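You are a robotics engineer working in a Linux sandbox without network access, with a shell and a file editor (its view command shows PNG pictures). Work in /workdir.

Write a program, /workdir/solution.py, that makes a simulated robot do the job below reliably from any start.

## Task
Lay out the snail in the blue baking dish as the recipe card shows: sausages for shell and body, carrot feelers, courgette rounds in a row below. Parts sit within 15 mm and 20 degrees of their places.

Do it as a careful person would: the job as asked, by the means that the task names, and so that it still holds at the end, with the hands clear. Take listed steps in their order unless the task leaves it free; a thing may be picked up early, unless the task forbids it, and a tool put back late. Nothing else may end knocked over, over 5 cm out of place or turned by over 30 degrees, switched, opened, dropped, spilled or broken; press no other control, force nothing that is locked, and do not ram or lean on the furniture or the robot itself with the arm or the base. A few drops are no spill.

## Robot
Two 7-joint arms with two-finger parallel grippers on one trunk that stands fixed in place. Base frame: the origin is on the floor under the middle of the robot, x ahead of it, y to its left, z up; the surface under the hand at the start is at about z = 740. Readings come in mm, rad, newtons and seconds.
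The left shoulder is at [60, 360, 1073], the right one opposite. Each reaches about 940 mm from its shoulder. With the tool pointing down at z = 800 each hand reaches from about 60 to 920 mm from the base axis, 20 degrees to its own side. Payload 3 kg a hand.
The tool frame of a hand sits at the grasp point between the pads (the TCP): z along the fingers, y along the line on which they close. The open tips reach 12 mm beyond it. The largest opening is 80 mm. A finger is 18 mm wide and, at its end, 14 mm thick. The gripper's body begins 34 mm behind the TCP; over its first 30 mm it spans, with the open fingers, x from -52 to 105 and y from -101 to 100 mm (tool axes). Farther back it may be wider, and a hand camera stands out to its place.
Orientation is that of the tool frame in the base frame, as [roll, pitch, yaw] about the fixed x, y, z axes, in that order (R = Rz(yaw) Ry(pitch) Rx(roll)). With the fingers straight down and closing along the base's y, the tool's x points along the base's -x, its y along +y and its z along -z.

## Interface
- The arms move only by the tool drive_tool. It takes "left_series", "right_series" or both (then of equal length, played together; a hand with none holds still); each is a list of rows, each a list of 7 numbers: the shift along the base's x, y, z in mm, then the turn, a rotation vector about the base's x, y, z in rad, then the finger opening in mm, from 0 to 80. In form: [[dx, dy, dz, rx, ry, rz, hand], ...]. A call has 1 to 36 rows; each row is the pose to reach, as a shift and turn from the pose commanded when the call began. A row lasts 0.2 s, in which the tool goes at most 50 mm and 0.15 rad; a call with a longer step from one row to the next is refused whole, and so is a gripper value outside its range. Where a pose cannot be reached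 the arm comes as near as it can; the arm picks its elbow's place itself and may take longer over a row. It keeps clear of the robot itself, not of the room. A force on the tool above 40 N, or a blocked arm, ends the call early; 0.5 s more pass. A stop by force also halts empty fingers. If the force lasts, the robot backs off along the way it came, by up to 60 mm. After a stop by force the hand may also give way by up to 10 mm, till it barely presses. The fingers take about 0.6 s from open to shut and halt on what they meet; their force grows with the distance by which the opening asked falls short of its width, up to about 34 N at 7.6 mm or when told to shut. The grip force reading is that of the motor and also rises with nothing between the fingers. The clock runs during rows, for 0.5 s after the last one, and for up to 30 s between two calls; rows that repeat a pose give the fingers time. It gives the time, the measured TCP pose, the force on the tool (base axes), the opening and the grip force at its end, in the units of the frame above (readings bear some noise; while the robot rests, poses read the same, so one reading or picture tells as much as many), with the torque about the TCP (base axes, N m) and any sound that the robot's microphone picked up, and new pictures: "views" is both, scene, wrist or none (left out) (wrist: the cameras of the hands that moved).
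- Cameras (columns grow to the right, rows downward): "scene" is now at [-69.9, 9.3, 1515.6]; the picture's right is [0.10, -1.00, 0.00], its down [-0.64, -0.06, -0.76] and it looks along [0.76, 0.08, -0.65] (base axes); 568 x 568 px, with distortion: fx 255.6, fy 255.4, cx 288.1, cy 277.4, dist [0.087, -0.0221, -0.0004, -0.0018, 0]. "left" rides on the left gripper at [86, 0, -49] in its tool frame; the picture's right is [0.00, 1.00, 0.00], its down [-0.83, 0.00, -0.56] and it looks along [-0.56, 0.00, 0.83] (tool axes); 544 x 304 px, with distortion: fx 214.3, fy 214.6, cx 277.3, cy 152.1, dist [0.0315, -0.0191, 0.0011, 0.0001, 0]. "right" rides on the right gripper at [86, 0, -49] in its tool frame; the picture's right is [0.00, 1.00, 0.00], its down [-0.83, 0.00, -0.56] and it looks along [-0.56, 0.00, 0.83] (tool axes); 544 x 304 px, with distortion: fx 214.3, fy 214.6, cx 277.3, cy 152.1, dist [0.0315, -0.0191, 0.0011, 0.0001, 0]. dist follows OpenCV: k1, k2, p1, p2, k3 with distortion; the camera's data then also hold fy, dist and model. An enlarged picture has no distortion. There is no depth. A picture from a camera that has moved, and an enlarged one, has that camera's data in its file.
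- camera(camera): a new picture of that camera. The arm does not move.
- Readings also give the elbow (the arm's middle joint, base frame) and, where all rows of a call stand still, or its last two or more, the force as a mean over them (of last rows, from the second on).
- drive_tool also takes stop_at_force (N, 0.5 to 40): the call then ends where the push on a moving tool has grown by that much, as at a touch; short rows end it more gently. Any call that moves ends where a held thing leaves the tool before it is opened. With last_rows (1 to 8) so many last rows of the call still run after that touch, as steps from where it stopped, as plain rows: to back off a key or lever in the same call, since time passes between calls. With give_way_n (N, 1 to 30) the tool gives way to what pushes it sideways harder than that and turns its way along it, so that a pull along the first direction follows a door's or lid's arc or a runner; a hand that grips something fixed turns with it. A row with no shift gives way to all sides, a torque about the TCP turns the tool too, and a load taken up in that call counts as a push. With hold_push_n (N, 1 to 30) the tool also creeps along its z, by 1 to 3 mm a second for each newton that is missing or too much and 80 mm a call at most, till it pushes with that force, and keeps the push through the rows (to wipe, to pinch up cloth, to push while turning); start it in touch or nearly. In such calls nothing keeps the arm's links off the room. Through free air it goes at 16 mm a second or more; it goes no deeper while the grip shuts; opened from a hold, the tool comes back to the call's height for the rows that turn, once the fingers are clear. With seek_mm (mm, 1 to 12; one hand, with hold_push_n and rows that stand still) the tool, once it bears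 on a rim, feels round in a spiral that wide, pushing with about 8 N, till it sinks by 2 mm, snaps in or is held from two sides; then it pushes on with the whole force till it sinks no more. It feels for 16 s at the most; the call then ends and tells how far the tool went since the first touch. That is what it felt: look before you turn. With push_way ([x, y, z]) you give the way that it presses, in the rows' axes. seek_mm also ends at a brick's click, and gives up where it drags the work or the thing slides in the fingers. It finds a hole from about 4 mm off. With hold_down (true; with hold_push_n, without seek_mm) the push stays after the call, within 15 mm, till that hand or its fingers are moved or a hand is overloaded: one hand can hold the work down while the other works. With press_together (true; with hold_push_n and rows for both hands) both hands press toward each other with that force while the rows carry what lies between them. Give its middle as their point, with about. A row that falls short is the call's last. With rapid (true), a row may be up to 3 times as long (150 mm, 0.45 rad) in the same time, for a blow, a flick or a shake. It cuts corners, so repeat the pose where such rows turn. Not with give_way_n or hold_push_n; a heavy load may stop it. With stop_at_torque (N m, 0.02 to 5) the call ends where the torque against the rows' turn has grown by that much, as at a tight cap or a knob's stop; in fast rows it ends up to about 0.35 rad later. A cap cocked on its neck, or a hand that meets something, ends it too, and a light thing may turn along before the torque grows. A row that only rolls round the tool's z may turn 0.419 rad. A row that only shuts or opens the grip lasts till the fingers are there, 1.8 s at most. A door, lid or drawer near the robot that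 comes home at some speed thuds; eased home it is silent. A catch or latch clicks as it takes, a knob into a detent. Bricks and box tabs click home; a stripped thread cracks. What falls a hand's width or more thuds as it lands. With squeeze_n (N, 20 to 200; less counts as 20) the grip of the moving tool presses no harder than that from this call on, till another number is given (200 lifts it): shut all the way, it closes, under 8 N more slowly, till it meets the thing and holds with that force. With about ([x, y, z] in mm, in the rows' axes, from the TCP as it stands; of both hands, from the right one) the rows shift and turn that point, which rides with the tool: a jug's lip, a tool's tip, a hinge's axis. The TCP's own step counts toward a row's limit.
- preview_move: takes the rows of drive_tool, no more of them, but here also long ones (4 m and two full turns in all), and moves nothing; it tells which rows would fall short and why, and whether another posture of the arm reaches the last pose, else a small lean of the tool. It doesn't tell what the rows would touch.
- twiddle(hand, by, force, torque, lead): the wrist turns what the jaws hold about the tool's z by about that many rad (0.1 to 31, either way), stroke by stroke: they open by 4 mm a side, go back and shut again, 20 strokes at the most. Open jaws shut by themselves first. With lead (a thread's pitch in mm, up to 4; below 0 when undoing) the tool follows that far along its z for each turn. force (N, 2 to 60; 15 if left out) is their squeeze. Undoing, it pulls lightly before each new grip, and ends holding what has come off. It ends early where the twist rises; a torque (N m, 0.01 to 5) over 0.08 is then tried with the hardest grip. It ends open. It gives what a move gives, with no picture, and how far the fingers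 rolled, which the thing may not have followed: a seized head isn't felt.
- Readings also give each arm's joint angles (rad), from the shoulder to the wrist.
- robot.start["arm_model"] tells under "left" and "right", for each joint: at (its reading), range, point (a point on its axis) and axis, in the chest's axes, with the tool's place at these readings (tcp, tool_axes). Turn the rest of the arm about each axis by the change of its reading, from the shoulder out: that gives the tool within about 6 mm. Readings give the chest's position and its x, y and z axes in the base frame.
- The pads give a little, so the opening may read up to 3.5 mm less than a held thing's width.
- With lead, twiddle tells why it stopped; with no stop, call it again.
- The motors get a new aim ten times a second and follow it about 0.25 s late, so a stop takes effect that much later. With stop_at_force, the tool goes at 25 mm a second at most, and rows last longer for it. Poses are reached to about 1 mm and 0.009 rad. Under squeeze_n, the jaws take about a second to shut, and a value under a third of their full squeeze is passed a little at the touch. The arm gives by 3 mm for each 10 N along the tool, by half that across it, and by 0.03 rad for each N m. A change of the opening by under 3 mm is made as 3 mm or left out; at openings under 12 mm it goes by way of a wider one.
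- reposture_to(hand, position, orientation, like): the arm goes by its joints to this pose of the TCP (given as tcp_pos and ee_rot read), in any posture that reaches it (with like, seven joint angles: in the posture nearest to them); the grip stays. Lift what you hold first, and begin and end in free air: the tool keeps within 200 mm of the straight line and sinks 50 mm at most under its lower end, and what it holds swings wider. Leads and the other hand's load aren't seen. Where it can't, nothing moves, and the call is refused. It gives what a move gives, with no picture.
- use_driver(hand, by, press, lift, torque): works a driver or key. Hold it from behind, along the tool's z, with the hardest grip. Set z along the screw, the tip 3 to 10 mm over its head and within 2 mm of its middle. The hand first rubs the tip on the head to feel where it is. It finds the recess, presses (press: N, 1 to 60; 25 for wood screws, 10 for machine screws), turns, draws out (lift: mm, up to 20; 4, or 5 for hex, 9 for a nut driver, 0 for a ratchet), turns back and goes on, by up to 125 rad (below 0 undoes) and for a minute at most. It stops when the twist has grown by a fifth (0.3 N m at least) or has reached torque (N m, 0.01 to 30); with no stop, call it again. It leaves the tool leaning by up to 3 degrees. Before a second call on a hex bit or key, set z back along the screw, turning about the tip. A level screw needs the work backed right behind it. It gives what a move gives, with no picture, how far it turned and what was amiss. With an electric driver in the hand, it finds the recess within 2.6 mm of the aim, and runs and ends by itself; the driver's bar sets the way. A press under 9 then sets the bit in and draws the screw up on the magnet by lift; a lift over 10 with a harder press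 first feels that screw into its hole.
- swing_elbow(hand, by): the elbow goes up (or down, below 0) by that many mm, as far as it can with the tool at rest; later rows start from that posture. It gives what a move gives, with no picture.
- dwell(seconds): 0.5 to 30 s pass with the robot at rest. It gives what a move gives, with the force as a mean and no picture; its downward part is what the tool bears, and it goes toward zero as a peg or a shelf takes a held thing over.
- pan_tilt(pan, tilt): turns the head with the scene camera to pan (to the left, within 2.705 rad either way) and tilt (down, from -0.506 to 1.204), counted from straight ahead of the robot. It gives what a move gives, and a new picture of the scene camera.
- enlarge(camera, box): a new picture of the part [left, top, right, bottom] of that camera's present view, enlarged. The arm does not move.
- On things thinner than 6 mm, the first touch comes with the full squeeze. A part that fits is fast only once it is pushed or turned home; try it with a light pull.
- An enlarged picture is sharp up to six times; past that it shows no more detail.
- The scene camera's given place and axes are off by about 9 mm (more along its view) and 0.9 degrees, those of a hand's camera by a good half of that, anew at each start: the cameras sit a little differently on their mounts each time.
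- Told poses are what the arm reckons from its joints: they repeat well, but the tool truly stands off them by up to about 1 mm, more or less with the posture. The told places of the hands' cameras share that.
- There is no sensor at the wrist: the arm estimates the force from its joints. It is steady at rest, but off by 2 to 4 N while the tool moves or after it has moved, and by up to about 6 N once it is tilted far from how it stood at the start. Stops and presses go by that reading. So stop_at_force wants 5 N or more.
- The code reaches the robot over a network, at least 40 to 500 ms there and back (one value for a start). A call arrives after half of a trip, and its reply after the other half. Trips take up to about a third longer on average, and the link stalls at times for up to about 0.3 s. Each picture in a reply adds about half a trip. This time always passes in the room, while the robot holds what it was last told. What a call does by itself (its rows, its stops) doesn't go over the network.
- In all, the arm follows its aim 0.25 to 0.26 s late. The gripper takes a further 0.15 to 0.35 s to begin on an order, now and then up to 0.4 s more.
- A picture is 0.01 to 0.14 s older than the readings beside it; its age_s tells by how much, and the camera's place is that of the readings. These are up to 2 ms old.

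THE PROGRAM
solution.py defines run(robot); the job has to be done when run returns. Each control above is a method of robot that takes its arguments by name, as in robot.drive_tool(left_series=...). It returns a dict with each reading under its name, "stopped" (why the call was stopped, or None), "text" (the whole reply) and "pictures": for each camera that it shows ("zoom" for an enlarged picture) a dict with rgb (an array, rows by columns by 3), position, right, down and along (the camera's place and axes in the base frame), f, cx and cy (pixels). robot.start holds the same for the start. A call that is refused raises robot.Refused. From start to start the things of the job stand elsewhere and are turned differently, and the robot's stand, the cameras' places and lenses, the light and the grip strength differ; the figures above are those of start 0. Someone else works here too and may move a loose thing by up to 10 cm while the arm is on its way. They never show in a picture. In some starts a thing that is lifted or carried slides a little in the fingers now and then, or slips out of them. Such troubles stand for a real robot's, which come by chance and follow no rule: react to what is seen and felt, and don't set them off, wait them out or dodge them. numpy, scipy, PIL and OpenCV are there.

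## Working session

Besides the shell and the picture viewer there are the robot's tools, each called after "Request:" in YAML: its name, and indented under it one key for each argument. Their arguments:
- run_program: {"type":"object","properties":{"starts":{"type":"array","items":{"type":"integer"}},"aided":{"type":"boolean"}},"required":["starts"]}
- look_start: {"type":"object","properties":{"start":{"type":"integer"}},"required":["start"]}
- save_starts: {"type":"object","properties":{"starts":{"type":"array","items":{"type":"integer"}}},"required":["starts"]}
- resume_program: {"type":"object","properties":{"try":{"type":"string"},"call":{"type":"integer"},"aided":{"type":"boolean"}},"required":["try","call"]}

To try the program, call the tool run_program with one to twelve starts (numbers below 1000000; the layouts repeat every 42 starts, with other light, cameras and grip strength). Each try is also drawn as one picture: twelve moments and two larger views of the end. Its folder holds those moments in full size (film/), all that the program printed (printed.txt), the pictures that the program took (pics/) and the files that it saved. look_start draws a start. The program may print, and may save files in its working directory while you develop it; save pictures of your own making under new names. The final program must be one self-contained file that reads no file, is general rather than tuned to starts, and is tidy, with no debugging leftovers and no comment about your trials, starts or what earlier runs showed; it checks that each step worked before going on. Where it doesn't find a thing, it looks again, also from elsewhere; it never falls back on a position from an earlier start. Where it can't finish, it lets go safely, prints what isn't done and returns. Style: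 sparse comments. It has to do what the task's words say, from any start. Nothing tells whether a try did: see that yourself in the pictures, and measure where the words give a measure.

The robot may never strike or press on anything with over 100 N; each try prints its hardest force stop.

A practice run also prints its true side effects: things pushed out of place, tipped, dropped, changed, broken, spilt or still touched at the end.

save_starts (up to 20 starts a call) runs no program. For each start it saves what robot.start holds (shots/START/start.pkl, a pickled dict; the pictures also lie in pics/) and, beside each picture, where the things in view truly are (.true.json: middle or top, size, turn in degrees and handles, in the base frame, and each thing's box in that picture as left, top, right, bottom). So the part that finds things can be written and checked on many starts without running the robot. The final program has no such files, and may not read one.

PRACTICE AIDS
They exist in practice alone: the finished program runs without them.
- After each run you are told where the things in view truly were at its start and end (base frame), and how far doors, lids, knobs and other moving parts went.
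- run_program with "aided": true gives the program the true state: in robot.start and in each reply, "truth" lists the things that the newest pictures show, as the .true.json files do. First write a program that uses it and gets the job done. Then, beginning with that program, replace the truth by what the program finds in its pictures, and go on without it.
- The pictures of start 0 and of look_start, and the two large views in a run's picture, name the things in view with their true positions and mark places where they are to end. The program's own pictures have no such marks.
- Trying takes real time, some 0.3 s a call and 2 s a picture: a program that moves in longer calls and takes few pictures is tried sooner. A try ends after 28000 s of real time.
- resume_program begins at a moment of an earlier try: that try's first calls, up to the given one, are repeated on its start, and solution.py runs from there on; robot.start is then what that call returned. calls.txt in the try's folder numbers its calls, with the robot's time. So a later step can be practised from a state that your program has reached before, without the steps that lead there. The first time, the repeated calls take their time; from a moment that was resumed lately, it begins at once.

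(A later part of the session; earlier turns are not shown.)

```bash
cd /workdir; cat src/c_arm.py src/d_plan.py src/z_dev.py
```

```text
# ---------------------------------------------------------------- arms

class Mishap(Exception):
    """A step went wrong; the job looks again and retries."""


def tool_frame(yaw, lean=(0, 0, 0)):
    return rot(lean) @ rot_z(yaw) @ DOWN


def carried(points, p, R):
    """Points of the tool frame, in the base frame for each of the tool's poses."""
    return points @ inverse(R) + p[..., None, :]


class Arm:
    def __init__(self, robot, name, side):
        self.robot, self.name, self.side, self.camera = robot, name, side, Camera()
        self.shoulder = np.array(robot.start["chest position"]) + (60, 360 * side, 0)
        self.rest = np.array([590.0, 560.0 * side, 1010.0])
        self.load, self.hold, self.view, self.tangled = None, None, None, False
        self.read(robot.start)
        self.aim_p, self.aim_R, self.grip = self.p, self.R, 80.0

    def read(self, reply):
        self.p = np.array(reply[self.name + "_tcp_pos"], float)
        self.R = Rotation.from_euler("xyz", reply[self.name + "_ee_rot"]).as_matrix()
        self.opening, self.squeeze = float(reply[self.name + "_opening"]), float(reply[self.name + "_gripper_force"])
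        self.tangled |= abs(reply[self.name + "_joint angles"][2]) > 1.5

    def angles(self, p, R):
        """The tool's lean, its yaw, and how far that is from the middle of the wrist's range."""
        lean, way = swing(-UP, R[..., 2]), p - self.shoulder
        level = rot(-lean) @ R
        middle = np.arctan2(way[..., 1], way[..., 0]) - 0.98 * self.side
        twist = wrap(np.arctan2(-level[..., 1, 0], -level[..., 0, 0]) - middle)
        return lean, middle + twist, twist

    def slack(self, p, R):
        """How far a pose is inside the limits of the arm's stretch and of the wrist's roll."""
        way = p - 207 * R[..., 2] - self.shoulder
        stretch = np.hypot(dot(way, R[..., 2]), norm(np.cross(way, R[..., 2])) - 88)
        return np.minimum(719.4 - stretch, 150 * (2.58 - abs(self.angles(p, R)[2])))

    def overreach(self, p, R):
        """How far the tool points outward of the forearm, which makes the wrist flip over."""
        way = (p - 207 * R[..., 2] - self.shoulder) * (1, 1, 0)
        return np.arcsin(dot(R[..., 2], unit(way))) - (norm(way) - 345) / 520

    def path(self, *poses):
        """Rows, as places and orientations, on straight lines from the first pose through the others."""
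        keys = [np.r_[p, np.hstack(self.angles(p, R)[:2])] for p, R in poses]
        rows = [keys[0][None]]
        for a, b in zip(keys, keys[1:]):
            count = max(norm(b[:3] - a[:3]) / 34, (norm(b[3:6] - a[3:6]) + abs(b[6] - a[6])) / 0.11)
            rows.append(np.linspace(a, b, int(count + 0.99) + 1)[1:])
        rows = np.vstack(rows)
        return rows[:, :3], tool_frame(rows[:, 6], rows[:, 3:6])

    def follow(self, places, frames, look=False, **options):
        """Drive through the rows; gives the reason of an early stop, or None."""
        rows = list(zip(places, frames))
        gripping = not self.load and abs(self.opening - self.grip) > 3 and len(rows) > 1
        rows = rows[1:] + rows[-1:] * max(1, gripping * (7 - len(rows)))
        while rows:
            base_p = self.aim_p + 0.3 * (self.p - self.aim_p)
            base_R = rot(0.3 * rotvec(self.R @ self.aim_R.T)) @ self.aim_R
            series = []
            while rows and len(series) < 36 and not (series and norm(np.array(series[-1][3:6])) > 2.3):
                self.aim_p, self.aim_R = rows.pop(0)
                series.append(np.r_[self.aim_p - base_p, rotvec(self.aim_R @ base_R.T), self.grip].tolist())
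            views = "wrist" if look and not rows else "none"
            reply = self.robot.drive_tool(**{self.name + "_series": series}, views=views, **options)
            self.read(reply)
            if reply["stopped"] or not self.at(self.aim_p, self.aim_R):
                self.aim_p, self.aim_R = self.p, self.R
                self.tangled |= not reply["stopped"]
                return reply["stopped"] or "it fell short"
        if look:
            self.see(reply)
        return None

    def see(self, reply=None):
        if self.name not in (reply or {}).get("pictures", {}):
            reply = self.robot.camera(camera=self.name)
        self.view = View(reply["pictures"][self.name], self.camera, (self.p, self.R, self.opening))
        return self.view

    def move(self, *poses, **options):
        return self.follow(*self.path((self.aim_p, self.aim_R), *poses), **options)

        self.grip = float(np.clip(opening, 0, 80))
        for _ in range(3):
            before = self.opening
            self.move(squeeze_n=20)
            holding = not self.grip and self.squeeze > 8
            if holding or abs(self.opening - self.grip) < 2 or abs(self.opening - before) < 0.5:
                break

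    def at(self, p, R):
        return norm(self.p - p) < 7 and norm(rotvec(self.R @ R.T)) < 0.07

    def outline(self):
        """Points on the hand and on what it holds, in the tool frame."""
        load = [carried(self.load.shape.skin, self.hold.held_p[0], self.hold.held_R[0])] if self.load else []
        return np.vstack([HAND_POINTS, finger_points(max(self.grip, self.opening)), *load])

    def travel(self, world, p, R, look=False):
        """Go to the pose above the dish's rim and clear of the card."""
        outline, routes = self.outline(), []

        def lifted(places, frames):
            lowest = carried(outline, places, frames)[..., 2].min(-1)
            return places + np.multiply.outer(np.maximum(RIM_Z + 12 - lowest, 0), UP), frames

        start, end = lifted(self.aim_p, self.aim_R), lifted(p, R)
        for pull in (0, 40, 90, 150, 220):
            vias = [(q - (pull, 0, 0), frame) for q, frame in (start, end)]
            legs = (self.path((self.aim_p, self.aim_R), start), lifted(*self.path(start, *vias, end)),
                    self.path(end, (p, R)))
            places, frames = (np.concatenate([leg[k][i > 0:] for i, leg in enumerate(legs)]) for k in (0, 1))
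            room = world.card_distance(carried(outline, places, frames)).min(-1)
            margin = min(room.min() - min(room[0], room[-1], 20), self.slack(places, frames)[1:].min(initial=0))
            routes.append((min(margin, -1), places, frames))
            if margin >= -1:
                break
        stop = self.follow(*max(routes, key=lambda route: route[0])[1:], look=look)
        if stop:
            raise Mishap(f"the {self.name} hand didn't get there: {stop}")

    def untangle(self, world):
        """Rise, and take up the first posture again at the place of rest."""
        try:
            self.travel(world, self.rest, DOWN)
        except Mishap:
            self.move((np.array([*self.p[:2], self.rest[2]]), self.R))
        with contextlib.suppress(self.robot.Refused):
            self.read(self.robot.reposture_to(hand=self.name, position=self.rest.tolist(),
                                              orientation=[np.pi, 0, np.pi],
                                              like=list(self.robot.start[self.name + "_joint angles"])))
        self.aim_p, self.aim_R, self.tangled = self.p, self.R, False

    def look(self, world, p, turn=0.0, lean=0.0):
        """A view from that place or a nearer one; turn and outward lean count from the way from the shoulder."""
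        way = unit((p - self.shoulder) * (1, 1, 0))
        R = tool_frame(np.arctan2(way[1], way[0]) + self.side * np.clip(turn, -3.2, 1.3), lean * np.cross(way, UP))
        for p in p - np.arange(0, norm((p - self.shoulder)[:2]) - 340, 10)[:, None] * way:
            if self.slack(p, R) > 15 and world.card_distance(carried(self.outline(), p, R)).min() > 20:
                break
        self.travel(world, p, R, look=True)
        return self.view


# ---------------------------------------------------------------- planning

BARRED = 1e3
RELEASE, WIDE_RELEASE, HOVER = 4.0, 14.0, 50.0
SKEWS = np.radians([-42, -21, 0, 21, 42])
MEETING = np.array([600.0, 0.0, 925.0])


class Options:
    """Candidates, as named arrays of one length."""

    def __init__(self, **fields):
        vars(self).update(fields)

    def __len__(self):
        return self.cost.size

    def __getitem__(self, index):
        return Options(**{name: value[index] for name, value in vars(self).items()})

    def best(self, count=None):
        order = np.argsort(self.cost, kind="stable")
        return self[order[self.cost[order] < BARRED][:count]]

    def distinct(self, *keys):
        """The first candidate of each group whose keys round to the same numbers."""
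        return self[np.sort(np.unique(np.column_stack(keys).round() + 0.0, axis=0, return_index=True)[1])]


def product(*lists):
    return [grid.ravel() for grid in np.meshgrid(*lists, indexing="ij")]


def cramp(room, comfort, least, scale):
    """A cost that grows as the room falls under what is comfortable, and bars less than the least."""
    return (np.maximum(comfort - room, 0) / scale) ** 2 + 3 * BARRED * (room < least)


def headroom(world, points):
    return (points[..., 2] - world.level(points)).min(-1)


def finger_cost(world, p, R, opening, skip, least=1.2):
    points = carried(finger_points(opening), p, R)
    return (cramp(world.distance(points + 3 * UP, skip).min(-1), 5.0, least, 2.0)
            + cramp(headroom(world, points), 1.8, 0.6, 1.5))


def hand_cost(world, p, R, skip=None):
    return cramp(world.distance(carried(HAND_POINTS, p, R), skip).min(-1), 12, 4, 7)


def arm_cost(arm, p, R):
    lean = np.arccos(np.minimum(-R[..., 2, 2], 1))
    return cramp(arm.slack(p, R), 25, 5, 18) + 2.5 * lean ** 2 + np.clip(6 * arm.overreach(p, R), 0, 2.5)


def grasps(world, part, skews=(0.0,), quick=False):
    """Tool poses that grip the part, with its pose in the tool frame (held_p, held_R) once the pads have squared it."""
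    centre, along, cost = part.shape.grips()
    i, roll, skew, pitch = product(np.arange(len(cost)), np.radians([0] if quick else [0, -6, 6, -12, 12]), skews,
                                   np.radians(np.arange(-42, 43, 7)))
    centre, along, cost = centre[i], along[i], cost[i] + 8 * roll ** 2 + 3 * abs(skew) + 6 * skew ** 2
    squared, pivot = rot_z(skew) @ part.R, part.world(centre)
    tangent, face = turned(squared, along), turned(squared, np.cross(UP, along))
    y = turned(rot(roll[:, None] * tangent), unit(np.cross(UP, tangent)))
    z = turned(rot(pitch[:, None] * y), unit(y * y[:, 2:] - UP))
    R = np.stack([np.cross(y, z), y, z], -1)
    low, high = part.shape.extent(centre, along, turned(inverse(squared), y))
    first, last = part.shape.extent(centre, np.where(skew[:, None], R[..., 0], tangent) @ part.R, y @ part.R)
    width, spread, middle = high - low, last - first, pivot + (first + last)[:, None] / 2 * y
    place = middle - (low + high)[:, None] / 2 * y - turned(squared, centre)
    tube = isinstance(part.shape, Tube)
    settling = swing(facing(face, y), y) * (not tube)
    jammed = (width > 26) | (world.distance(carried(part.shape.skin[::3], place + 2 * UP, squared), part).min(-1) < -2)
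    cost = cost + 8 * norm(settling) ** 2 + BARRED * (norm(settling) > np.where(width < 25, 0.8, 0.3))
    cost = cost + BARRED * ((spread > 64) | (jammed & (skew != 0)))

    i = np.flatnonzero(cost < BARRED)
    depth, gap = product([4.5, 1.5], [4.5]) if quick else product([6.5, 4.5, 3, 1.5, 0, -1.5], [7, 4.5, 2.5])
    p = middle[i, None] + (depth - TIP)[:, None] * z[i, None]
    opening, slant = spread[i, None] + 2 * gap, abs(dot(z, tangent))[i, None]
    bite = depth * np.sqrt(1 - slant ** 2) + 5 * slant if tube else depth + 2.5 + 0 * slant
    cost = (cost[i, None] + cramp(bite, 6.5, 1, 3.2) + cramp(gap, 7, 0, 4)
            + finger_cost(world, p, R[i, None], opening, part))
    pick = np.arange(len(i)), cost.argmin(1)
    found = Options(p=p[pick], R=R[i], opening=opening[pick], cost=cost[pick], width=width[i], along=along[i],
                    skew=skew[i], held_p=place[i] - p[pick], held_R=(rot(settling) @ squared)[i]).best()
    found = found[np.tile(np.arange(len(found)), 2)]
    found.R[:len(found) // 2] *= (-1, -1, 1)
    found.cost = found.cost + hand_cost(world, found.p, found.R)
    found.held_p, found.held_R = turned(inverse(found.R), found.held_p), inverse(found.R) @ found.held_R
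    return found.best()


def resting(world, shape, p, R, held_p, held_R, opening):
    """The tool's places lifted or lowered till the part, or else a fingertip, is down; and the fall that is left."""
    part = headroom(world, carried(shape.skin[::2], p + turned(R, held_p), R @ held_R))
    down = np.minimum(part, headroom(world, carried(finger_points(opening), p, R)) - 1.0)
    return p - down[..., None] * UP, part - down


def layings(world, arm, part, goal, options, shifts, count):
    """The best tool poses (to_p, to_R) that lay the part at the goal, shifted a little where room is short."""
    i, turn = product(np.arange(len(options)), np.arange(0, 6.28, PERIOD.get(part.kind, 7)))
    options = options[i]
    options.to_R = rot_z(turn) @ goal.R @ inverse(options.held_R)
    options.to_p = goal.p - turned(options.to_R, options.held_p)
    options.cost = options.cost + arm_cost(arm, options.to_p, options.to_R)
    options = options.best()
    options = options.distinct(options.to_R.reshape(-1, 9) * 14, (options.to_p - goal.p) / 2)[:count]
    options.to_p, fall = resting(world, part.shape, options.to_p, options.to_R, options.held_p, options.held_R,
                                 options.width + RELEASE)
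    options.cost = options.cost + cramp(-fall, -1, -7, 3) + hand_cost(world, options.to_p, options.to_R, part)
    options = options.best()
    skin = goal.world(part.shape.skin) + shifts[:, None]
    room = world.part_distance(skin, part).min(-1)
    cost = (finger_cost(world, options.to_p[:, None] + shifts, options.to_R[:, None], options.width[:, None] + RELEASE,
                        part, -1.5) + (norm(shifts) / 4.5) ** 2 + cramp(room, 3.5, -0.5, 2))
    options.to_p, options.cost = options.to_p + shifts[cost.argmin(1)], options.cost + cost.min(1)
    return options.best()


def disc(radius, step):
    x, y = product(*[np.arange(-radius, radius + 0.1, step)] * 2)
    points = np.stack([x, y, 0 * x], -1)
    return points[norm(points) < radius + step / 2]


def levelled(options, share):
    """Tool orientations at yaw 0 that close level and level the part by that share; and the cost of the rest."""
    tangent = turned(options.held_R, options.along)
    pitch = wrap(2 * np.arctan2(tangent[:, 2], tangent[:, 0])) / 2
    return DOWN @ rot(np.outer(share * pitch, (0, 1, 0))), 3 * (1 - share) * abs(pitch)


def relay_cost(part, options):
    """What it adds to a grasp's cost to set the part down on an open surface."""
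    costs = []
    for share in (1.0, 0.5):
        R, cost = levelled(options, share)
        bottom = carried(part.shape.skin[::2], turned(R, options.held_p), R @ options.held_R)[..., 2].min(-1)
        hand, finger = ((points @ inverse(R))[..., 2].min(-1) - bottom for points in (HAND_POINTS, finger_points(20)))
        costs.append(cost + cramp(hand, 14, 6, 7) + cramp(finger, 0, -6, 3) + 1.5 * np.arccos(-R[:, 2, 2]) ** 2)
    return np.minimum(*costs)


def relays(world, arm, part, grasp, taker, goal):
    """Tool poses that set the held part down in the open, where the taker's arm gets it easily."""
    x, y = product(np.arange(-140, 141, 20), np.arange(-400, 401, 20))
    spots = world.board.world(np.stack([x, y, 0 * x], -1))
    spots[:, 2] = world.level(spots) + part.shape.half_height
    spots = spots[world.distance(spots + 60 * UP) > 25]
    askew = grasp.held_R[0, 1, 2]
    tipping = (0.42 if part.kind == "round" else 0.32) * np.sign(askew) * (abs(askew) > 0.4)  # so that it falls flat
    i, yaw, share, roll = product(np.arange(len(spots)), np.arange(12) * np.pi / 6, [1.0, 0.5, 0.0], list({0, tipping}))
    options, opening = grasp[np.zeros(len(i), int)], grasp.width + WIDE_RELEASE
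    R, slanting = levelled(options, share)
    R = options.to_R = rot_z(yaw) @ rot(np.outer(roll, (1, 0, 0))) @ R
    p = options.to_p = spots[i] - turned(R, options.held_p)
    slots = np.array([world.goal(slot).p for step in RECIPE for slot in step])
    options.cost = (arm_cost(arm, p, R) + cramp(-norm((spots - taker.shoulder)[:, :2]), -740, -np.inf, 35)[i]
                    + cramp(world.part_distance(spots, part), 55, 12, 30)[i] + 0.002 * norm(p - arm.p)
                    + cramp(norm(spots[:, None] - slots).min(1), 50 if goal else 90, 0, 50 if goal else 30)[i]
                    + 0.1 * norm(rotvec(R @ arm.R.T)) + slanting + 25 * (roll != tipping))
    options = options.best(3000)
    options.to_p, fall = resting(world, part.shape, options.to_p, options.to_R, options.held_p, options.held_R, opening)
    p, R = options.to_p, options.to_R
    skin = carried(part.shape.skin[::2], p + turned(R, options.held_p), R @ options.held_R)
    edge = -rect_distance(world.board.local(skin), *world.board.shape.size).max(-1)
    wall = abs(rect_distance(world.dish.local(skin), *Dish.size)).min(-1) - 4
    room = np.minimum.reduce([world.part_distance(skin, part).min(-1), wall - 6, edge + 12])
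    options.cost = (options.cost + cramp(room, 28, 4, 12) + BARRED * (edge < 0) + cramp(-fall, -1, -12, 3)
                    + hand_cost(world, p, R, part) + finger_cost(world, p, R, opening, part))
    return options.best()


def takeovers(world, part, hold):
    """Grasps of a held part from its other side, with the taking tool's poses in the frame of the holding one."""
    options = grasps(world, part.moved(MEETING, np.eye(3)), quick=True)
    options.opening, options.R = options.width + 12, hold.held_R @ DOWN @ inverse(options.held_R)
    options.p = hold.held_p - turned(options.R, options.held_p)
    fingers = carried(finger_points(options.opening), options.p, options.R)
    room = KDTree(finger_points(hold.width[0] + 2 * RELEASE)).query(fingers)[0].min(-1)
    options.cost = (options.cost + cramp(room, 12, 6, 3) + cramp(-options.R[:, 2, 2], 1, 0.85, 0.1)
                    + relay_cost(part, options))
    return options.best()


def dragged(part, options, share):
    """The tool's poses once that share of the drags is done."""
    turn = rot_z(share * options.turn)
    return part.p + np.multiply.outer(share, options.shift) + turned(turn, options.p - part.p), turn @ options.R


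def drags(world, arm, part):
    """Ways to slide a flat part by a shift and a turn, under both fingertips; the tool starts at p, R."""
    shifts, shares = disc(70, 10), np.linspace(0, 1, 7)
    i, turn = product(np.arange(len(shifts)), [0] if part.kind == "round" else np.radians(np.arange(-48, 49, 8)))
    skin = carried(part.shape.skin[::2] @ part.R.T, part.p + shares[:, None, None] * shifts[i],
                   rot_z(np.outer(shares, turn)))
    room = world.distance(skin + 3 * UP, part).min(-1)
    outside = rect_distance(world.board.local(skin), *world.board.shape.size).min(-1)
    free = (room.min(0) > np.minimum(room[0], 2) - 1) & (outside[-1] < np.maximum(outside[0], 50))
    free &= (world.level(skin[-1]) == world.level(part.p)).all(-1)

    pairs = part.world(part.shape.drag_points())
    move, k, pitch, flip = product(np.flatnonzero(free), np.arange(len(pairs)),
                                   [0, -0.25, 0.25, -0.45, 0.45, -0.6, 0.6, -0.72, 0.72], [1, -1])
    span = flip[:, None] * (pairs[k, 1] - pairs[k, 0])
    R = tool_frame(np.arctan2(-span[:, 0], span[:, 1]), pitch[:, None] * unit(span))
    p = pairs[k].mean(1) - TIP * R[..., 2] + 9 * np.sign(R[:, 2, :1].round(2)) * R[..., 0]
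    options = Options(p=p, R=R, opening=norm(span) - 14, shift=shifts[i[move]], turn=turn[move], move=move)
    options.cost = 1 + norm(options.shift) / 80 + abs(options.turn) / 1.5

    def tip_cost(p, R):
        return cramp(world.distance(carried(finger_points(options.opening), p, R), part).min(-1), 3, 0.5, 2)

    for cost in (lambda p, R: arm_cost(arm, p, R), lambda p, R: hand_cost(world, p, R, part), tip_cost):
        if options:
            options.cost = options.cost + 0.5 * np.max([cost(*dragged(part, options, s)) for s in shares[::2]], 0)
            options = options.best()
    return options.distinct(options.move) if options else options


def freeing_cost(world, arm, part, quick=False):
    """The cost of taking the part up and setting it down in the open."""
    options = grasps(world, part, SKEWS, quick)
    options.cost = options.cost + arm_cost(arm, options.p, options.R)
    options = options.best()
    return (options.cost + relay_cost(part, options)).min() if options else BARRED


def best_drag(world, arm, part, limit):
    """The drag after which the part is easiest to take, if that costs less than the limit in all."""
    best, pose = None, (part.p, part.R)
    for drag in drags(world, arm, part):
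        if drag.cost < limit - 1:
            part.p, part.R = pose[0] + drag.shift, rot_z(drag.turn) @ pose[1]
            cost = drag.cost + freeing_cost(world, arm, part, quick=True)
            if cost < limit:
                best, limit = drag, cost
    part.p, part.R = pose
    return best


# ---- dev recorder
import pickle as _pk, time as _time, traceback as _tb
np.set_printoptions(suppress=True, precision=1, linewidth=200)
_lines, _recs = [], []


def debug(*a):
    _lines.append(f"[{len(_recs[-1].log) - 1 if _recs else 0}] " + " ".join(str(x) for x in a))


_print = print


def print(*a):
    debug("!!", *a)
    _print(*a)


class _Rec:
    def __init__(s, robot):
        s.r, s.start, s.Refused, s.log = robot, robot.start, robot.Refused, []
        s.keep("start", {}, robot.start)

    def keep(s, name, kw, rep):
        rep = dict(rep)
        rep["pictures"] = {k: dict(c, rgb=cv2.imencode(".png", c["rgb"])[1]) for k, c in (rep.get("pictures") or {}).items()}
        s.log.append((name, kw, rep))

    def __getattr__(s, name):
        def call(**kw):
            rep = getattr(s.r, name)(**kw)
            s.keep(name, kw, rep)
            return rep
        return call


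_run = run


def run(robot):
    rec = _Rec(robot)
    _recs.append(rec)
    del _lines[:]
    t0, c0 = _time.time(), _time.process_time()
    try:
        _run(rec)
    except Exception:
        print(_tb.format_exc())
    finally:
        debug(f"real {_time.time() - t0:.0f} s, cpu {_time.process_time() - c0:.0f} s")
        _pk.dump(rec.log, open("log.pkl", "wb"))
        open("debug.txt", "w").write("\n".join(_lines) + "\n")
```

```bash
cd /workdir; cat src/b_vision.py
```

```text
# ---------------------------------------------------------------- vision

class Camera:
    """A camera's white point, and its mounting error as a shift and turn in its own axes."""

    def __init__(self):
        self.white, self.shift, self.turn = np.zeros(3), np.zeros(3), np.zeros(3)


class View:
    def __init__(self, picture, camera, tool=None):
        self.camera, self.rgb, self.scores = camera, picture["rgb"], {}
        u, _, vt = np.linalg.svd(np.array([picture["right"], picture["down"], picture["along"]], float))
        self.told_R, self.told_p = u @ vt, np.array(picture["position"], float)
        self.f = np.array([picture["f"], picture.get("fy", picture["f"])])
        self.centre = np.array([picture["cx"], picture["cy"]])
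        self.lens = np.array(picture.get("dist", np.zeros(5)), float)
        self.tool, self.mask = tool, None

    @property
    def p(self):
        return self.told_p + self.camera.shift @ self.told_R

    @property
    def R(self):
        return self.told_R @ rot(self.camera.turn @ self.told_R).T

    def project(self, points):
        q = (points - self.p) @ self.R.T
        x, y = (q[..., k] / np.maximum(q[..., 2], 1e-3) for k in (0, 1))
        r2 = np.minimum(x * x + y * y, 2.6)
        k1, k2, p1, p2, k3 = self.lens
        gain = 1 + r2 * (k1 + r2 * (k2 + r2 * k3))
        x, y = x * gain + 2 * p1 * x * y + p2 * (r2 + 2 * x * x), y * gain + p1 * (r2 + 2 * y * y) + 2 * p2 * x * y
        return np.clip(np.stack([x, y], -1) * self.f + self.centre, -5000, 5000)

    def shows(self, points):
        """Whether the points fall in the picture, clear of the fingers."""
        if self.mask is None:
            self.mask = np.zeros(self.rgb.shape[:2], np.uint8)
            self.mask[3:-3, 3:-3] = 1
            if self.tool:
                p, R, opening = self.tool
                for finger in np.split(finger_points(opening), 2):
                    root = finger[finger[:, 2] < 0]
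                    for piece in (finger[finger[:, 2] > -4] - 1.5 * UP, np.vstack([root, root * (1, 1, 0) - 34 * UP])):
                        hull = cv2.convexHull(np.int32(self.project(piece @ R.T + p)))
                        cv2.fillPoly(self.mask, [hull], 0)
                        cv2.polylines(self.mask, [hull], True, 0, 6)
        pixels = np.int32(np.clip(self.project(points) + 0.5, 0, np.array(self.mask.shape[::-1]) - 1))
        return self.mask[pixels[..., 1], pixels[..., 0]] > 0

    def log_colour(self):
        return np.log(cv2.GaussianBlur(self.rgb.astype(np.float32), (0, 0), 0.8) + 8)

    def score(self, colour, points):
        """How much the picture has that colour at the points, from 0 to 1."""
        if colour not in self.scores:
            red, green, blue = np.moveaxis(self.log_colour() - self.camera.white, -1, 0)
            u, v = red - green, green - blue
            greenness = np.minimum(v - 1.4 * u, v - 0.85 * u)
            wood = greenness[(u > 0.06) & (u < 0.3)]
            wood = np.clip(np.percentile(wood, 85), 0.01, 0.09) if len(wood) > 3000 else 0.01
            clipped = cv2.blur(self.rgb, (3, 3))[..., 0] > 247
            value = {"meat": (u - 0.65 * v - 0.05) / 0.15,
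                     "red": np.maximum((u - 0.14) / 0.24, clipped * (u + v - 0.4) / 0.3),
                     "orange": np.minimum((u + v - 0.45) / 0.36, (v - 0.7 * u - 0.01) / 0.14),
                     "green": np.minimum(greenness - wood - 0.02, 0.25 - u) / 0.11,
                     "blue": -(u + v + 0.05) / 0.24, "white": 1.25 - (u + v) / 0.28}[colour]
            self.scores[colour] = np.clip(value, 0, 1).astype(np.float32)
        pixels = self.project(points)
        return map_coordinates(self.scores[colour], [pixels[..., 1], pixels[..., 0]], order=1, mode="nearest")

    def merit(self, points):
        """Near, steep views count the most."""
        sight = self.p - points
        return self.shows(points) * (sight[..., 2] / norm(sight)) * (200 / norm(sight))


def balance_white(world, views):
    grid = np.array([(x, side * y, 6.0) for x in range(-150, 151, 15) for y in range(250, 411, 15) for side in (1, -1)])
    points = world.board.world(grid)
    for camera in {view.camera for view in views}:
        samples = []
        for view in (view for view in views if view.camera is camera):
            pixels = np.int32(view.project(points[view.shows(points) & ~world.hidden(view.p, points)]))
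            samples.append(view.log_colour()[pixels[:, 1], pixels[:, 0]])
            view.scores = {}
        samples = np.vstack(samples)
        camera.white = np.median(samples - samples[:, 1:2], 0)


def overlapped(world, view, points, colour, skip):
    """Whether another part covers the points in the view, or joins them in the same colour."""
    result = np.zeros(len(points), bool)
    eye = view.p
    sight, depth = unit(points - eye), norm(points - eye)
    for part in world.others(skip):
        if norm(np.cross(part.p - eye, sight)).min(initial=99) < 60:
            beads = part.world(part.shape.beads) - eye
            along = sight @ beads.T
            near = dot(beads, beads) - along ** 2 < (part.shape.bead_radius + 1.0) ** 2
            alike = (part.shape.colour == "green") == (colour == "green")
            result |= (near & ((along < depth[:, None] + 5) | alike)).any(1)
    return result


def find_edges(world, body, view, span, skip):
    """Visible outline points of a body, their normals, the way from them to the seen edge, and px per mm."""
    eye = view.p
    points, normals = body.shape.outline(body.local(eye))
    points, normals = body.world(points), normals @ body.R.T
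    shown = view.shows(points) & view.shows(points + normals) & ~world.hidden(eye, points + 0.6 * UP)
    points, normals = points[shown], normals[shown]
    shown = ~overlapped(world, view, points, body.shape.colour, skip)
    points, normals = points[shown], normals[shown]
    scale = norm(view.project(points + normals) - view.project(points))
    if not len(points):
        return points, normals, scale, scale
    pitch = np.maximum(0.5 / scale, 0.3)
    count = int(span / np.median(pitch)) + 8
    steps = np.arange(-count, count + 1)
    colour = "red" if body.kind == "carrot" else body.shape.colour
    profile = view.score(colour, points[:, None] + (pitch[:, None] * steps)[..., None] * normals[:, None])
    smooth = uniform_filter1d(profile, 5, axis=1)
    drop = smooth[:, :-9] - smooth[:, 9:]
    above, below = profile[:, 4:-5], profile[:, 5:-4]
    valid = (above >= 0.5) & (below < 0.5) & (drop > 0.4)
    way = pitch[:, None] * (steps[4:-5] + (above - 0.5) / np.maximum(above - below, 1e-6))
    pick = np.arange(len(points)), np.where(valid, drop - 0.4 * abs(way) / span, -9).argmax(1)
    return points, normals, np.where(valid[pick], way[pick], np.nan), scale


def adjust(world, bodies, views, spans, stiffness, cameras=(), skip=None):
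    """Move the bodies, and the mounts of the given cameras, till the outlines lie on the seen edges.

    stiffness(body) weighs a body's shift and turn away from the pose that it had before, and its blur in px."""
    anchors = [(body.p.copy(), body.R, stiffness(body)) for body in bodies]
    size = 7 * len(bodies) + 6 * len(cameras)
    for span in spans:
        rows, ways, prior, pull = [], [], np.zeros((size, size)), np.zeros(size)
        for i, body in enumerate(bodies):
            k = 7 * i
            p, R, weight = anchors[i]
            prior[k:k + 7, k:k + 7] = weight
            pull[k:k + 7] = weight @ np.r_[p - body.p, rotvec(R @ body.R.T), 0]
            for view in views:
                points, normals, way, scale = find_edges(world, body, view, span, skip or body)
                seen = ~np.isnan(way)
                points, normals, scale = points[seen], normals[seen], np.minimum(scale[seen], 2.0)
                row = np.zeros((len(points), size))
                row[:, k:k + 7] = np.c_[normals, np.cross(points - body.p, normals), 1 / scale]
                if view.camera in cameras:
                    j, axes = 7 * len(bodies) + 6 * cameras.index(view.camera), view.told_R.T
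                    row[:, j:j + 6] = -np.c_[normals @ axes, np.cross(points - view.p, normals) @ axes]
                rows.append(row * scale[:, None])
                ways.append(way[seen] * scale)
        for i, camera in enumerate(cameras):
            j = 7 * len(bodies) + 6 * i
            weight = np.array([5, 5, 12, 0.012, 0.012, 0.012]) ** -2.0
            prior[j:j + 6, j:j + 6], pull[j:j + 6] = np.diag(weight), -weight * np.r_[camera.shift, camera.turn]
        rows, ways, step = np.vstack(rows), np.concatenate(ways), np.zeros(size)
        for width in (0.6 * span, 0.3 * span, 0.25 * span):
            weighted = rows.T / (1 + ((ways - rows @ step) / width) ** 2)
            step = np.linalg.solve(weighted @ rows + prior, weighted @ ways + pull)
        for i, body in enumerate(bodies):
            body.p, body.R = body.p + step[7 * i:7 * i + 3], rot(step[7 * i + 3:7 * i + 6]) @ body.R
        for i, camera in enumerate(cameras):
            change = step[7 * len(bodies) + 6 * i:][:6]
            camera.shift, camera.turn = camera.shift + change[:3], camera.turn + change[3:]


def leeway(*sigmas):
    return np.diag(np.array(sigmas, float) ** -2)


def sliding(body):
    return leeway(20, 20, 0.01, 1e-4, 1e-4, 0.5, 0.35)


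def floating(body):
    return leeway(20, 20, 8, 0.4, 0.4, 0.5, 0.35)


def agreement(world, body, views, skip=None, tolerance=1.4):
    """The share of the visible outline that lies on an edge, and how many of its points are visible."""
    hits = total = 0
    for view in views:
        _, _, way, scale = find_edges(world, body, view, tolerance + 2.1, skip or body)
        seen = ~np.isnan(way)
        swell = np.clip(np.median(way[seen]), 0, 1.5) if seen.any() else 0
        miss = np.where(seen, way - swell, 99) / np.maximum(1.6 / scale, tolerance)
        hits, total = hits + (1 / (1 + miss ** 4)).sum(), total + len(way)
    return hits / max(total, 1), total


def best_views(body, views, count=4, least=0.12):
    merit = [view.merit(body.world(body.shape.beads)).mean() for view in views]
    return [views[i] for i in np.argsort(merit)[::-1][:count] if merit[i] > least]


def laid_flat(world, body):
    flat = body.moved(body.p, rot(swing(body.R[:, 2], UP)) @ body.R)
    flat.p[2], flat.flat = world.level(body.p) + body.shape.half_height, True
    return flat


def rocked(flat):
    """A gently bent sausage also stays on its back, with its ends in the air."""
    return flat.moved(flat.p + np.sqrt(0.5) * flat.shape.bulge * UP, flat.R @ rot([-np.pi / 4, 0, 0]))


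def fit(world, guess, views, spans, skip):
    """The pose near the guess that the views show, taken as flat where that fits as well; and its agreement."""
    free = guess.moved(guess.p, guess.R)
    free.views, free.flat = views, False
    adjust(world, [free], views, spans, floating, skip=skip)
    free.face_up()
    options = [(free, 0.0)]
    flat = laid_flat(world, free)
    for body in [flat, rocked(flat)] if flat.shape.rocks else [flat]:
        if abs(body.p[2] - free.p[2]) < 6:
            adjust(world, [body], views, (4, 3, 2), sliding, skip=skip)
            skin = body.world(body.shape.skin)
            level = np.ptp(world.level(body.p + 1.1 * (skin - body.p))) == 0
            alone = level and world.part_distance(skin, skip).min() > -2
            if world.fixed_distance(skin).min() > -2.5:
                options.append((body, (0.2 if alone else 0.06) - 0.02 * (body is not flat)))
    best = guess, 0.0, 0.0
    for body, bonus in options:
        quality, total = agreement(world, body, views, skip)
        skin = body.world(body.shape.skin)
        rests = world.fixed_distance(skin).min() > -6 and world.distance(skin, skip).min() < 6
        if rests and total >= 20 and (body.tilt < 1.2 or body.kind == "round") and quality + bonus > best[2]:
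            best = body, quality, quality + bonus
    return best[:2]


def adopt(part, found):
    part.p, part.R, part.flat, part.views, part.known = found.p, found.R, found.flat, found.views, True


def template_guesses(world, kind, blob, grid):
    """Flat poses of that kind which cover the blob of the top-down map best."""
    shape, cell = SHAPES[kind], norm(grid[0, 1] - grid[0, 0])
    span = np.arange(-30, 31) * cell
    patch = np.stack([*np.meshgrid(span, span, indexing="ij"), np.zeros((61, 61))], -1)
    found = []
    for yaw in [0.0] if kind == "round" else np.arange(0, PERIOD.get(kind, 2 * np.pi), np.pi / 12):
        distance = shape.distance(patch @ rot_z(yaw))
        inside, ring = distance < 0, (distance > 2) & (distance < 9)
        match = cv2.filter2D(blob, -1, np.float32(inside / inside.sum() - 0.7 * ring / ring.sum()),
                             borderType=cv2.BORDER_CONSTANT)
        at = np.unravel_index(match.argmax(), match.shape)
        found.append((match[at], laid_flat(world, Body(kind, grid[at], rot_z(world.board.yaw + yaw)))))
    found.sort(key=lambda pair: -pair[0])
    guesses = []
    for match, guess in found:
        if match > max(0.3, found[0][0] - 0.25) and all(guess.offset(other)[1] > 1 for other in guesses):
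            guesses.append(guess)
    return guesses[:2]


def detect(world, views):
    """Look in the views for the parts whose places aren't known."""
    xs, ys = np.meshgrid(np.arange(-340, 300, 2.0), np.arange(-590, 590, 2.0), indexing="ij")
    grid = world.board.world(np.stack([xs, ys, 0 * xs + 14], -1))
    points = grid.reshape(-1, 3)
    weights = [(view.merit(points) * ~world.hidden(view.p, points)) ** 6 for view in views]
    for colour in ("green", "orange", "meat"):
        if all(part.known for part in world.parts if part.shape.colour == colour):
            continue
        chart = sum(w * view.score(colour, points) for w, view in zip(weights, views)) / (sum(weights) + 1e-5)
        chart = np.float32(chart.reshape(xs.shape))
        chart = np.maximum(chart, binary_fill_holes(chart > 0.45) * np.float32(0.8 if colour == "green" else 0))
        tried = {}
        while True:
            missing = {part.kind: part for part in world.parts if not part.known and part.shape.colour == colour}
            for part in world.others():
                near = norm(grid - part.p) < 70
                chart[near] *= part.distance(grid[near] * (1, 1, 0) + part.p[2] * UP) > 3
            solid = cv2.morphologyEx(np.uint8(chart > 0.45), cv2.MORPH_OPEN, np.ones((4, 4)))
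            count, labels, stats, _ = cv2.connectedComponentsWithStats(solid)
            options = []
            for i in (i for i in range(1, count) if 50 < stats[i, 4] < 3000):
                left, top, width, height, _ = stats[i]
                box = np.s_[max(top - 12, 0):top + height + 12, max(left - 12, 0):left + width + 12]
                for kind in missing:
                    key = (kind, *stats[i])
                    if key not in tried:
                        tried[key] = fit_blob(world, kind, chart[box] * (labels[box] == i), grid[box], views)
                    found, quality = tried[key]
                    if quality > 0.6:
                        inside = labels[box] == i
                        distance = found.distance(grid[box] * (1, 1, 0) + found.p[2] * UP)
                        if inside[distance < 0].sum() > 0.5 * (distance < 0).sum():
                            options.append((quality + 0.5 * (distance[inside] < 4).mean(), key))
            if not options:
                break
            key = max(options)[1]
            adopt(missing[key[0]], tried[key][0])
            tried[key] = None, 0


def fit_blob(world, kind, blob, grid, views):
    best = None, 0.0
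    for leans in ([(0, 0)], [(0.7, 0), (-0.7, 0)] + [(0, 0.7), (0, -0.7), (1.5, 0), (0, 1.5)] * (kind == "round")):
        for guess in template_guesses(world, kind, blob, grid):
            chosen = best_views(guess, views)
            for lean in leans if chosen else ():
                start = guess.moved(guess.p, guess.R @ rot([*lean, 0]))
                best = max(best, fit(world, start, chosen, (12, 9, 6, 4, 3, 2), start), key=lambda pair: pair[1])
        if not 0.4 < best[1] < 0.85:
            break
    return best


def track(world, part, views):
    """Confirm or correct a part's pose by new views; False if they show that it isn't there."""
    views = best_views(part, views, least=0.45)
    if agreement(world, part, views)[1] < 18:
        return True
    trial = part.moved(part.p, part.R)
    adjust(world, [trial], views, (9, 6, 4, 3, 2), sliding, skip=part)
    shift, turn = trial.offset(part)
    quality = agreement(world, trial, views, part)[0]
    if quality > 0.55 and shift < 2.5 and turn < 0.07 and part.views:
        part.views = views + best_views(part, part.views, max(4 - len(views), 0))
        adjust(world, [part], part.views, (3, 2), sliding if part.flat else floating)
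    elif quality > 0.7 and part.flat and world.level(trial.p) == world.level(part.p):
        trial.views = views
        adopt(part, trial)
    else:
        rough = agreement(world, part, views, tolerance=3)[0]
        return shift < 3.5 and turn < 0.15 and rough > (0.55 if part.views else 0.75)
    return True


def review(world, views):
    """Bring the parts up to date with new views."""
    for part in world.others():
        part.known = track(world, part, views)
    for part in world.parts:
        if not part.known and best_views(part, views):
            found, quality = fit(world, part, best_views(part, views), (12, 9, 6, 4, 3, 2), part)
            if quality > 0.75:
                adopt(part, found)
    if len(world.others()) < len(world.parts):
        detect(world, views)


def beyond_noise(values, noise):
    return values ** 5 / (values ** 4 + np.array(noise) ** 4)


def fit_held(world, part, view):
    """Correct the pose of a part between the fingers where the view clearly shows that it has slid."""
    p, R, _ = view.tool
    pivot, to_tool = p + 5 * R[:, 2], np.eye(7)
    to_tool[:3, :3], to_tool[:3, 3:6], to_tool[3:6, 3:6] = R.T, np.cross(pivot - part.p, R.T), R.T
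    stiffness = to_tool.T @ leeway(1.5, 0.6, 1.5, 0.15, 0.1, 0.1, 1.5) @ to_tool
    quality, total = agreement(world, part, [view])
    best, found = max(quality + 0.25, 0.55), None
    for slide, pitch in [(0, 0)] + [(0, 0.35), (0, -0.35), (10, 0), (-10, 0)] * bool(quality < 0.35 and total >= 15):
        turn = rot(pitch * R[:, 1])
        trial = part.moved(pivot + turn @ (part.p - pivot) + slide * R[:, 0], turn @ part.R)
        adjust(world, [trial], [view], (9, 6, 4, 3, 2), lambda body: stiffness, skip=part)
        quality, total = agreement(world, trial, [view], part)
        if total >= 10 and quality > best:
            best, found = quality + 0.15, trial
    if found:
        sight = unit(pivot - view.p)
        axes = np.column_stack([sight, R[:, 1], np.cross(sight, R[:, 1])])
        shift = axes @ beyond_noise((found.world(part.local(pivot)) - pivot) @ axes, (12, 2, 2))
        turn = R @ beyond_noise(rotvec(found.R @ part.R.T) @ R, (0.2, 0.1, 0.14))
        part.p, part.R = pivot + shift + rot(turn) @ (part.p - pivot), rot(turn) @ part.R


def paleness(world, parts, views):
    """How much paler than the others each curved sausage looks; their undersides aren't browned."""
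    found = {}
    for view in views:
        colour, tones = view.log_colour(), {}
        for part in (part for part in parts if part.known and part.kind not in PERIOD):
            beads = part.world(part.shape.beads)
            sight = unit(view.p - beads)
            side = unit(np.cross(part.shape.tangents @ part.R.T, sight))
            points = np.vstack([beads + part.shape.half_height * unit(sight + UP) + d * side for d in (-3, 0, 3)])
            pixels = np.int32(view.project(points[view.shows(points) & ~world.hidden(view.p, points)]) + 0.5)
            if len(pixels) >= 20 and view.merit(beads).mean() > 0.15:
                tones[part] = np.median(colour[pixels[:, 1], pixels[:, 0]], 0) @ (-1, 3, -1)
        for part in tones if len(tones) > 1 else ():
            rest = [tone for other, tone in tones.items() if other is not part]
            found.setdefault(part, []).append(tones[part] - np.median(rest))
    return {part: np.median(values) for part, values in found.items()}


def spot_dish(view):
    """The dish's rough place (x, y, yaw) in a view from the head, or None."""
    xs, ys = np.meshgrid(np.arange(300, 1100, 4.0), np.arange(-600, 600, 4.0), indexing="ij")
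    grid = np.stack([xs, ys, 0 * xs + (FLOOR_Z + RIM_Z) / 2], -1)
    colour = view.log_colour()
    pixels = view.project(grid)
    blue = map_coordinates(colour[..., 2] - colour[..., 0], [pixels[..., 1], pixels[..., 0]], order=1)
    for threshold in (0.26, 0.2, 0.34, 0.14, 0.42, 0.08):
        mask = cv2.morphologyEx(np.uint8(blue > threshold), cv2.MORPH_CLOSE, np.ones((3, 3)))
        mask = cv2.morphologyEx(np.uint8(binary_fill_holes(mask)), cv2.MORPH_OPEN, np.ones((7, 7)))
        for contour in cv2.findContours(mask, cv2.RETR_EXTERNAL, cv2.CHAIN_APPROX_NONE)[0]:
            (x, y), (a, b), angle = cv2.minAreaRect(np.float32(grid[contour[:, 0, 1], contour[:, 0, 0], :2]))
            area = 16 * cv2.contourArea(cv2.convexHull(contour))
            if 245 < min(a, b) < 320 and 360 < max(a, b) < 425 and area > 0.85 * a * b:
                return x, y, wrap(2 * np.radians(angle + (90 if a > b else 0))) / 2
    return None


def dish_stands(world, views):
    quality, total = agreement(world, world.dish, views, tolerance=4.5)
    return total < 15 or quality > 0.45


def contents_stand(world, view):
    """Whether the view shows parts in the dish, and where they were."""
    inside = [part for part in world.others() if world.level(part.p) == FLOOR_Z]
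    seen = np.reshape([agreement(world, part, [view], tolerance=3) for part in inside], (-1, 2))
    return seen[:, 0] @ seen[:, 1] > max(0.6 * seen[:, 1].sum(), 30)


def calibrate(world, views):
    """Fit the dish, the board and the cameras' mounts to the views."""
    cameras = list(dict.fromkeys(view.camera for view in views))
    balance_white(world, views)
    adjust(world, [world.dish], views, (30, 20, 12), sliding)
    adjust(world, [world.dish], views, (20, 12, 8, 5, 3, 2), sliding, cameras)
    world.board = world.board.moved(world.dish.p * (1, 1, 0) + (BOARD_Z - 6) * UP, world.dish.R)
    for view in views:
        view.mask = None
    balance_white(world, views)
    adjust(world, [world.board], views, (20, 10, 5, 3), sliding)


def refine(world, views):
    """Fit the mounts once more, to the parts that lie flat as well."""
    cameras = list(dict.fromkeys(view.camera for view in views))
    flat = [part for part in world.others() if part.flat]
    adjust(world, [world.dish, world.board] + flat, views, (3, 2, 2), sliding, cameras)
    for part in world.others():
        adopt(part, fit(world, part, part.views, (3, 2), part)[0])
```

```bash
cd /workdir; cat t_flip.py; cat ed.py; cat rl.py; cat pics.py; cat t_end.py
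```

```text
import pickle,time,numpy as np,solution as S
from solution import *
class Rb:
    Refused=KeyError
    start=pickle.load(open('shots/0/start.pkl','rb'))
class Stop(Exception): pass
for where in ('open','slot','full'):
  for k in (7,8,9,10,11,12):
    job=Job(Rb); w=job.world=World(720,120,0)
    for a in job.arms: a.p,a.R=a.rest,DOWN
    for j in range(13 if where=='full' else k+1):
        g=w.goal(SLOTS[j]); w.parts[j].p,w.parts[j].R,w.parts[j].known=g.p,g.R,True
    part=w.parts[k]
    if where=='open': part.p=np.array([680,430,761.])
    def pick(*a): raise Stop
    job.pick=pick; job.shift=lambda *a: S._lines.append(' -> relay, best %.1f'%min([p[0] for p in job.plan(part,None)]+[1000]))
    del S._lines[:]; t=time.time()
    try: job.turn_over(part,w.goal(SLOTS[k]))
    except Stop: pass
    S._print(where,''.join(S._lines),f'{time.time()-t:.1f}s')
def sub(p,a,b,n=1):
    s=open(p).read(); assert s.count(a)>=1,(p,a); assert n==0 or s.count(a)==n,(p,a,s.count(a)); open(p,'w').write(s.replace(a,b))
A,B,C,D,E=['src/'+n for n in('a_geom.py','b_vision.py','c_arm.py','d_plan.py','e_job.py')]
import pickle,sys,cv2,numpy as np
def load(path):
    L=pickle.load(open(path,'rb'))
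    for n,kw,rep in L:
        for k,c in rep['pictures'].items(): c['rgb']=cv2.imdecode(c['rgb'],cv2.IMREAD_COLOR)
    return L
if __name__=='__main__':
    np.set_printoptions(suppress=True,precision=2,linewidth=200)
    L=load(sys.argv[1]); a=int(sys.argv[2]) if len(sys.argv)>2 else 0; b=int(sys.argv[3]) if len(sys.argv)>3 else 9999
    for i,(n,kw,rep) in list(enumerate(L))[a:b]:
        h='left' if 'left_series' in kw else 'right' if 'right_series' in kw else None
        if h:
            S=np.array(kw[h+'_series'])
            print(i,h,len(S),S[-1],{k:v for k,v in kw.items() if 'series' not in k and v!='none'},rep[h+'_tcp_pos'],rep[h+'_ee_rot'],rep[h+'_opening'],rep['stopped'] or '', *( [rep[h+'_joint angles']] if '-j' in sys.argv else []))
        else: print(i,n,kw)
"""pics.py run call... : montage of the pictures of these calls"""
import sys,numpy as np,cv2,rl
L=rl.load(f'runs/{sys.argv[1]}/log.pkl'); ims=[]
for i in map(int,sys.argv[2:]):
    for k,c in L[i][2]['pictures'].items():
        im=c['rgb'].copy()
        if k=='scene': im=im[130:434,12:556].copy()
        ims.append(cv2.putText(im,f'{i} {k}',(4,16),0,0.6,(255,255,0),2))
n=3 if len(ims)>4 else 2
while len(ims)%n: ims.append(ims[0]*0)
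cv2.imwrite('tmp/b.png',np.vstack([np.hstack(ims[i:i+n]) for i in range(0,len(ims),n)])[...,::-1])
import sys,glob,json,cv2,numpy as np
from lib import *
# top-down view of the dish from the last high wrist picture of each run
tiles=[]
for d in sys.argv[1:]:
    files=sorted(glob.glob(f'runs/{d}/pics/*_left.png')+glob.glob(f'runs/{d}/pics/*_right.png'))[-6:]
    best=None
    for f in files:
        c=json.load(open(f[:-4]+'.json')); c['rgb']=cv2.imread(f)[...,::-1].copy()
        v=View(c,Camera())
        pos=np.array(c['position']); 
        if best is None or pos[2]>best[0]: best=pos[2],v,f
    _,v,f=best
    hit=v.p+v.R[2]*((767-v.p[2])/v.R[2][2])
    sc=sorted(glob.glob(f'runs/{d}/pics/*_scene.png'))[0]
    c=json.load(open(sc[:-4]+'.json')); c['rgb']=cv2.imread(sc)[...,::-1].copy()
    x,y,_=spot_dish(View(c,Camera()))
    xs,ys=np.meshgrid(x+160-np.arange(320),y+210-np.arange(420),indexing='ij')
    px=v.project(np.stack([xs,ys,0*xs+767.],-1)).astype(np.float32)
    im=cv2.remap(v.rgb[...,::-1].copy(),px[...,0],px[...,1],cv2.INTER_CUBIC)
    cv2.putText(im,d,(4,14),0,0.5,(0,255,255),1); tiles.append(im)
while len(tiles)%3: tiles.append(0*tiles[0])
cv2.imwrite('tmp/b.png',np.vstack([np.hstack(tiles[i:i+3]) for i in range(0,len(tiles),3)]))
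```

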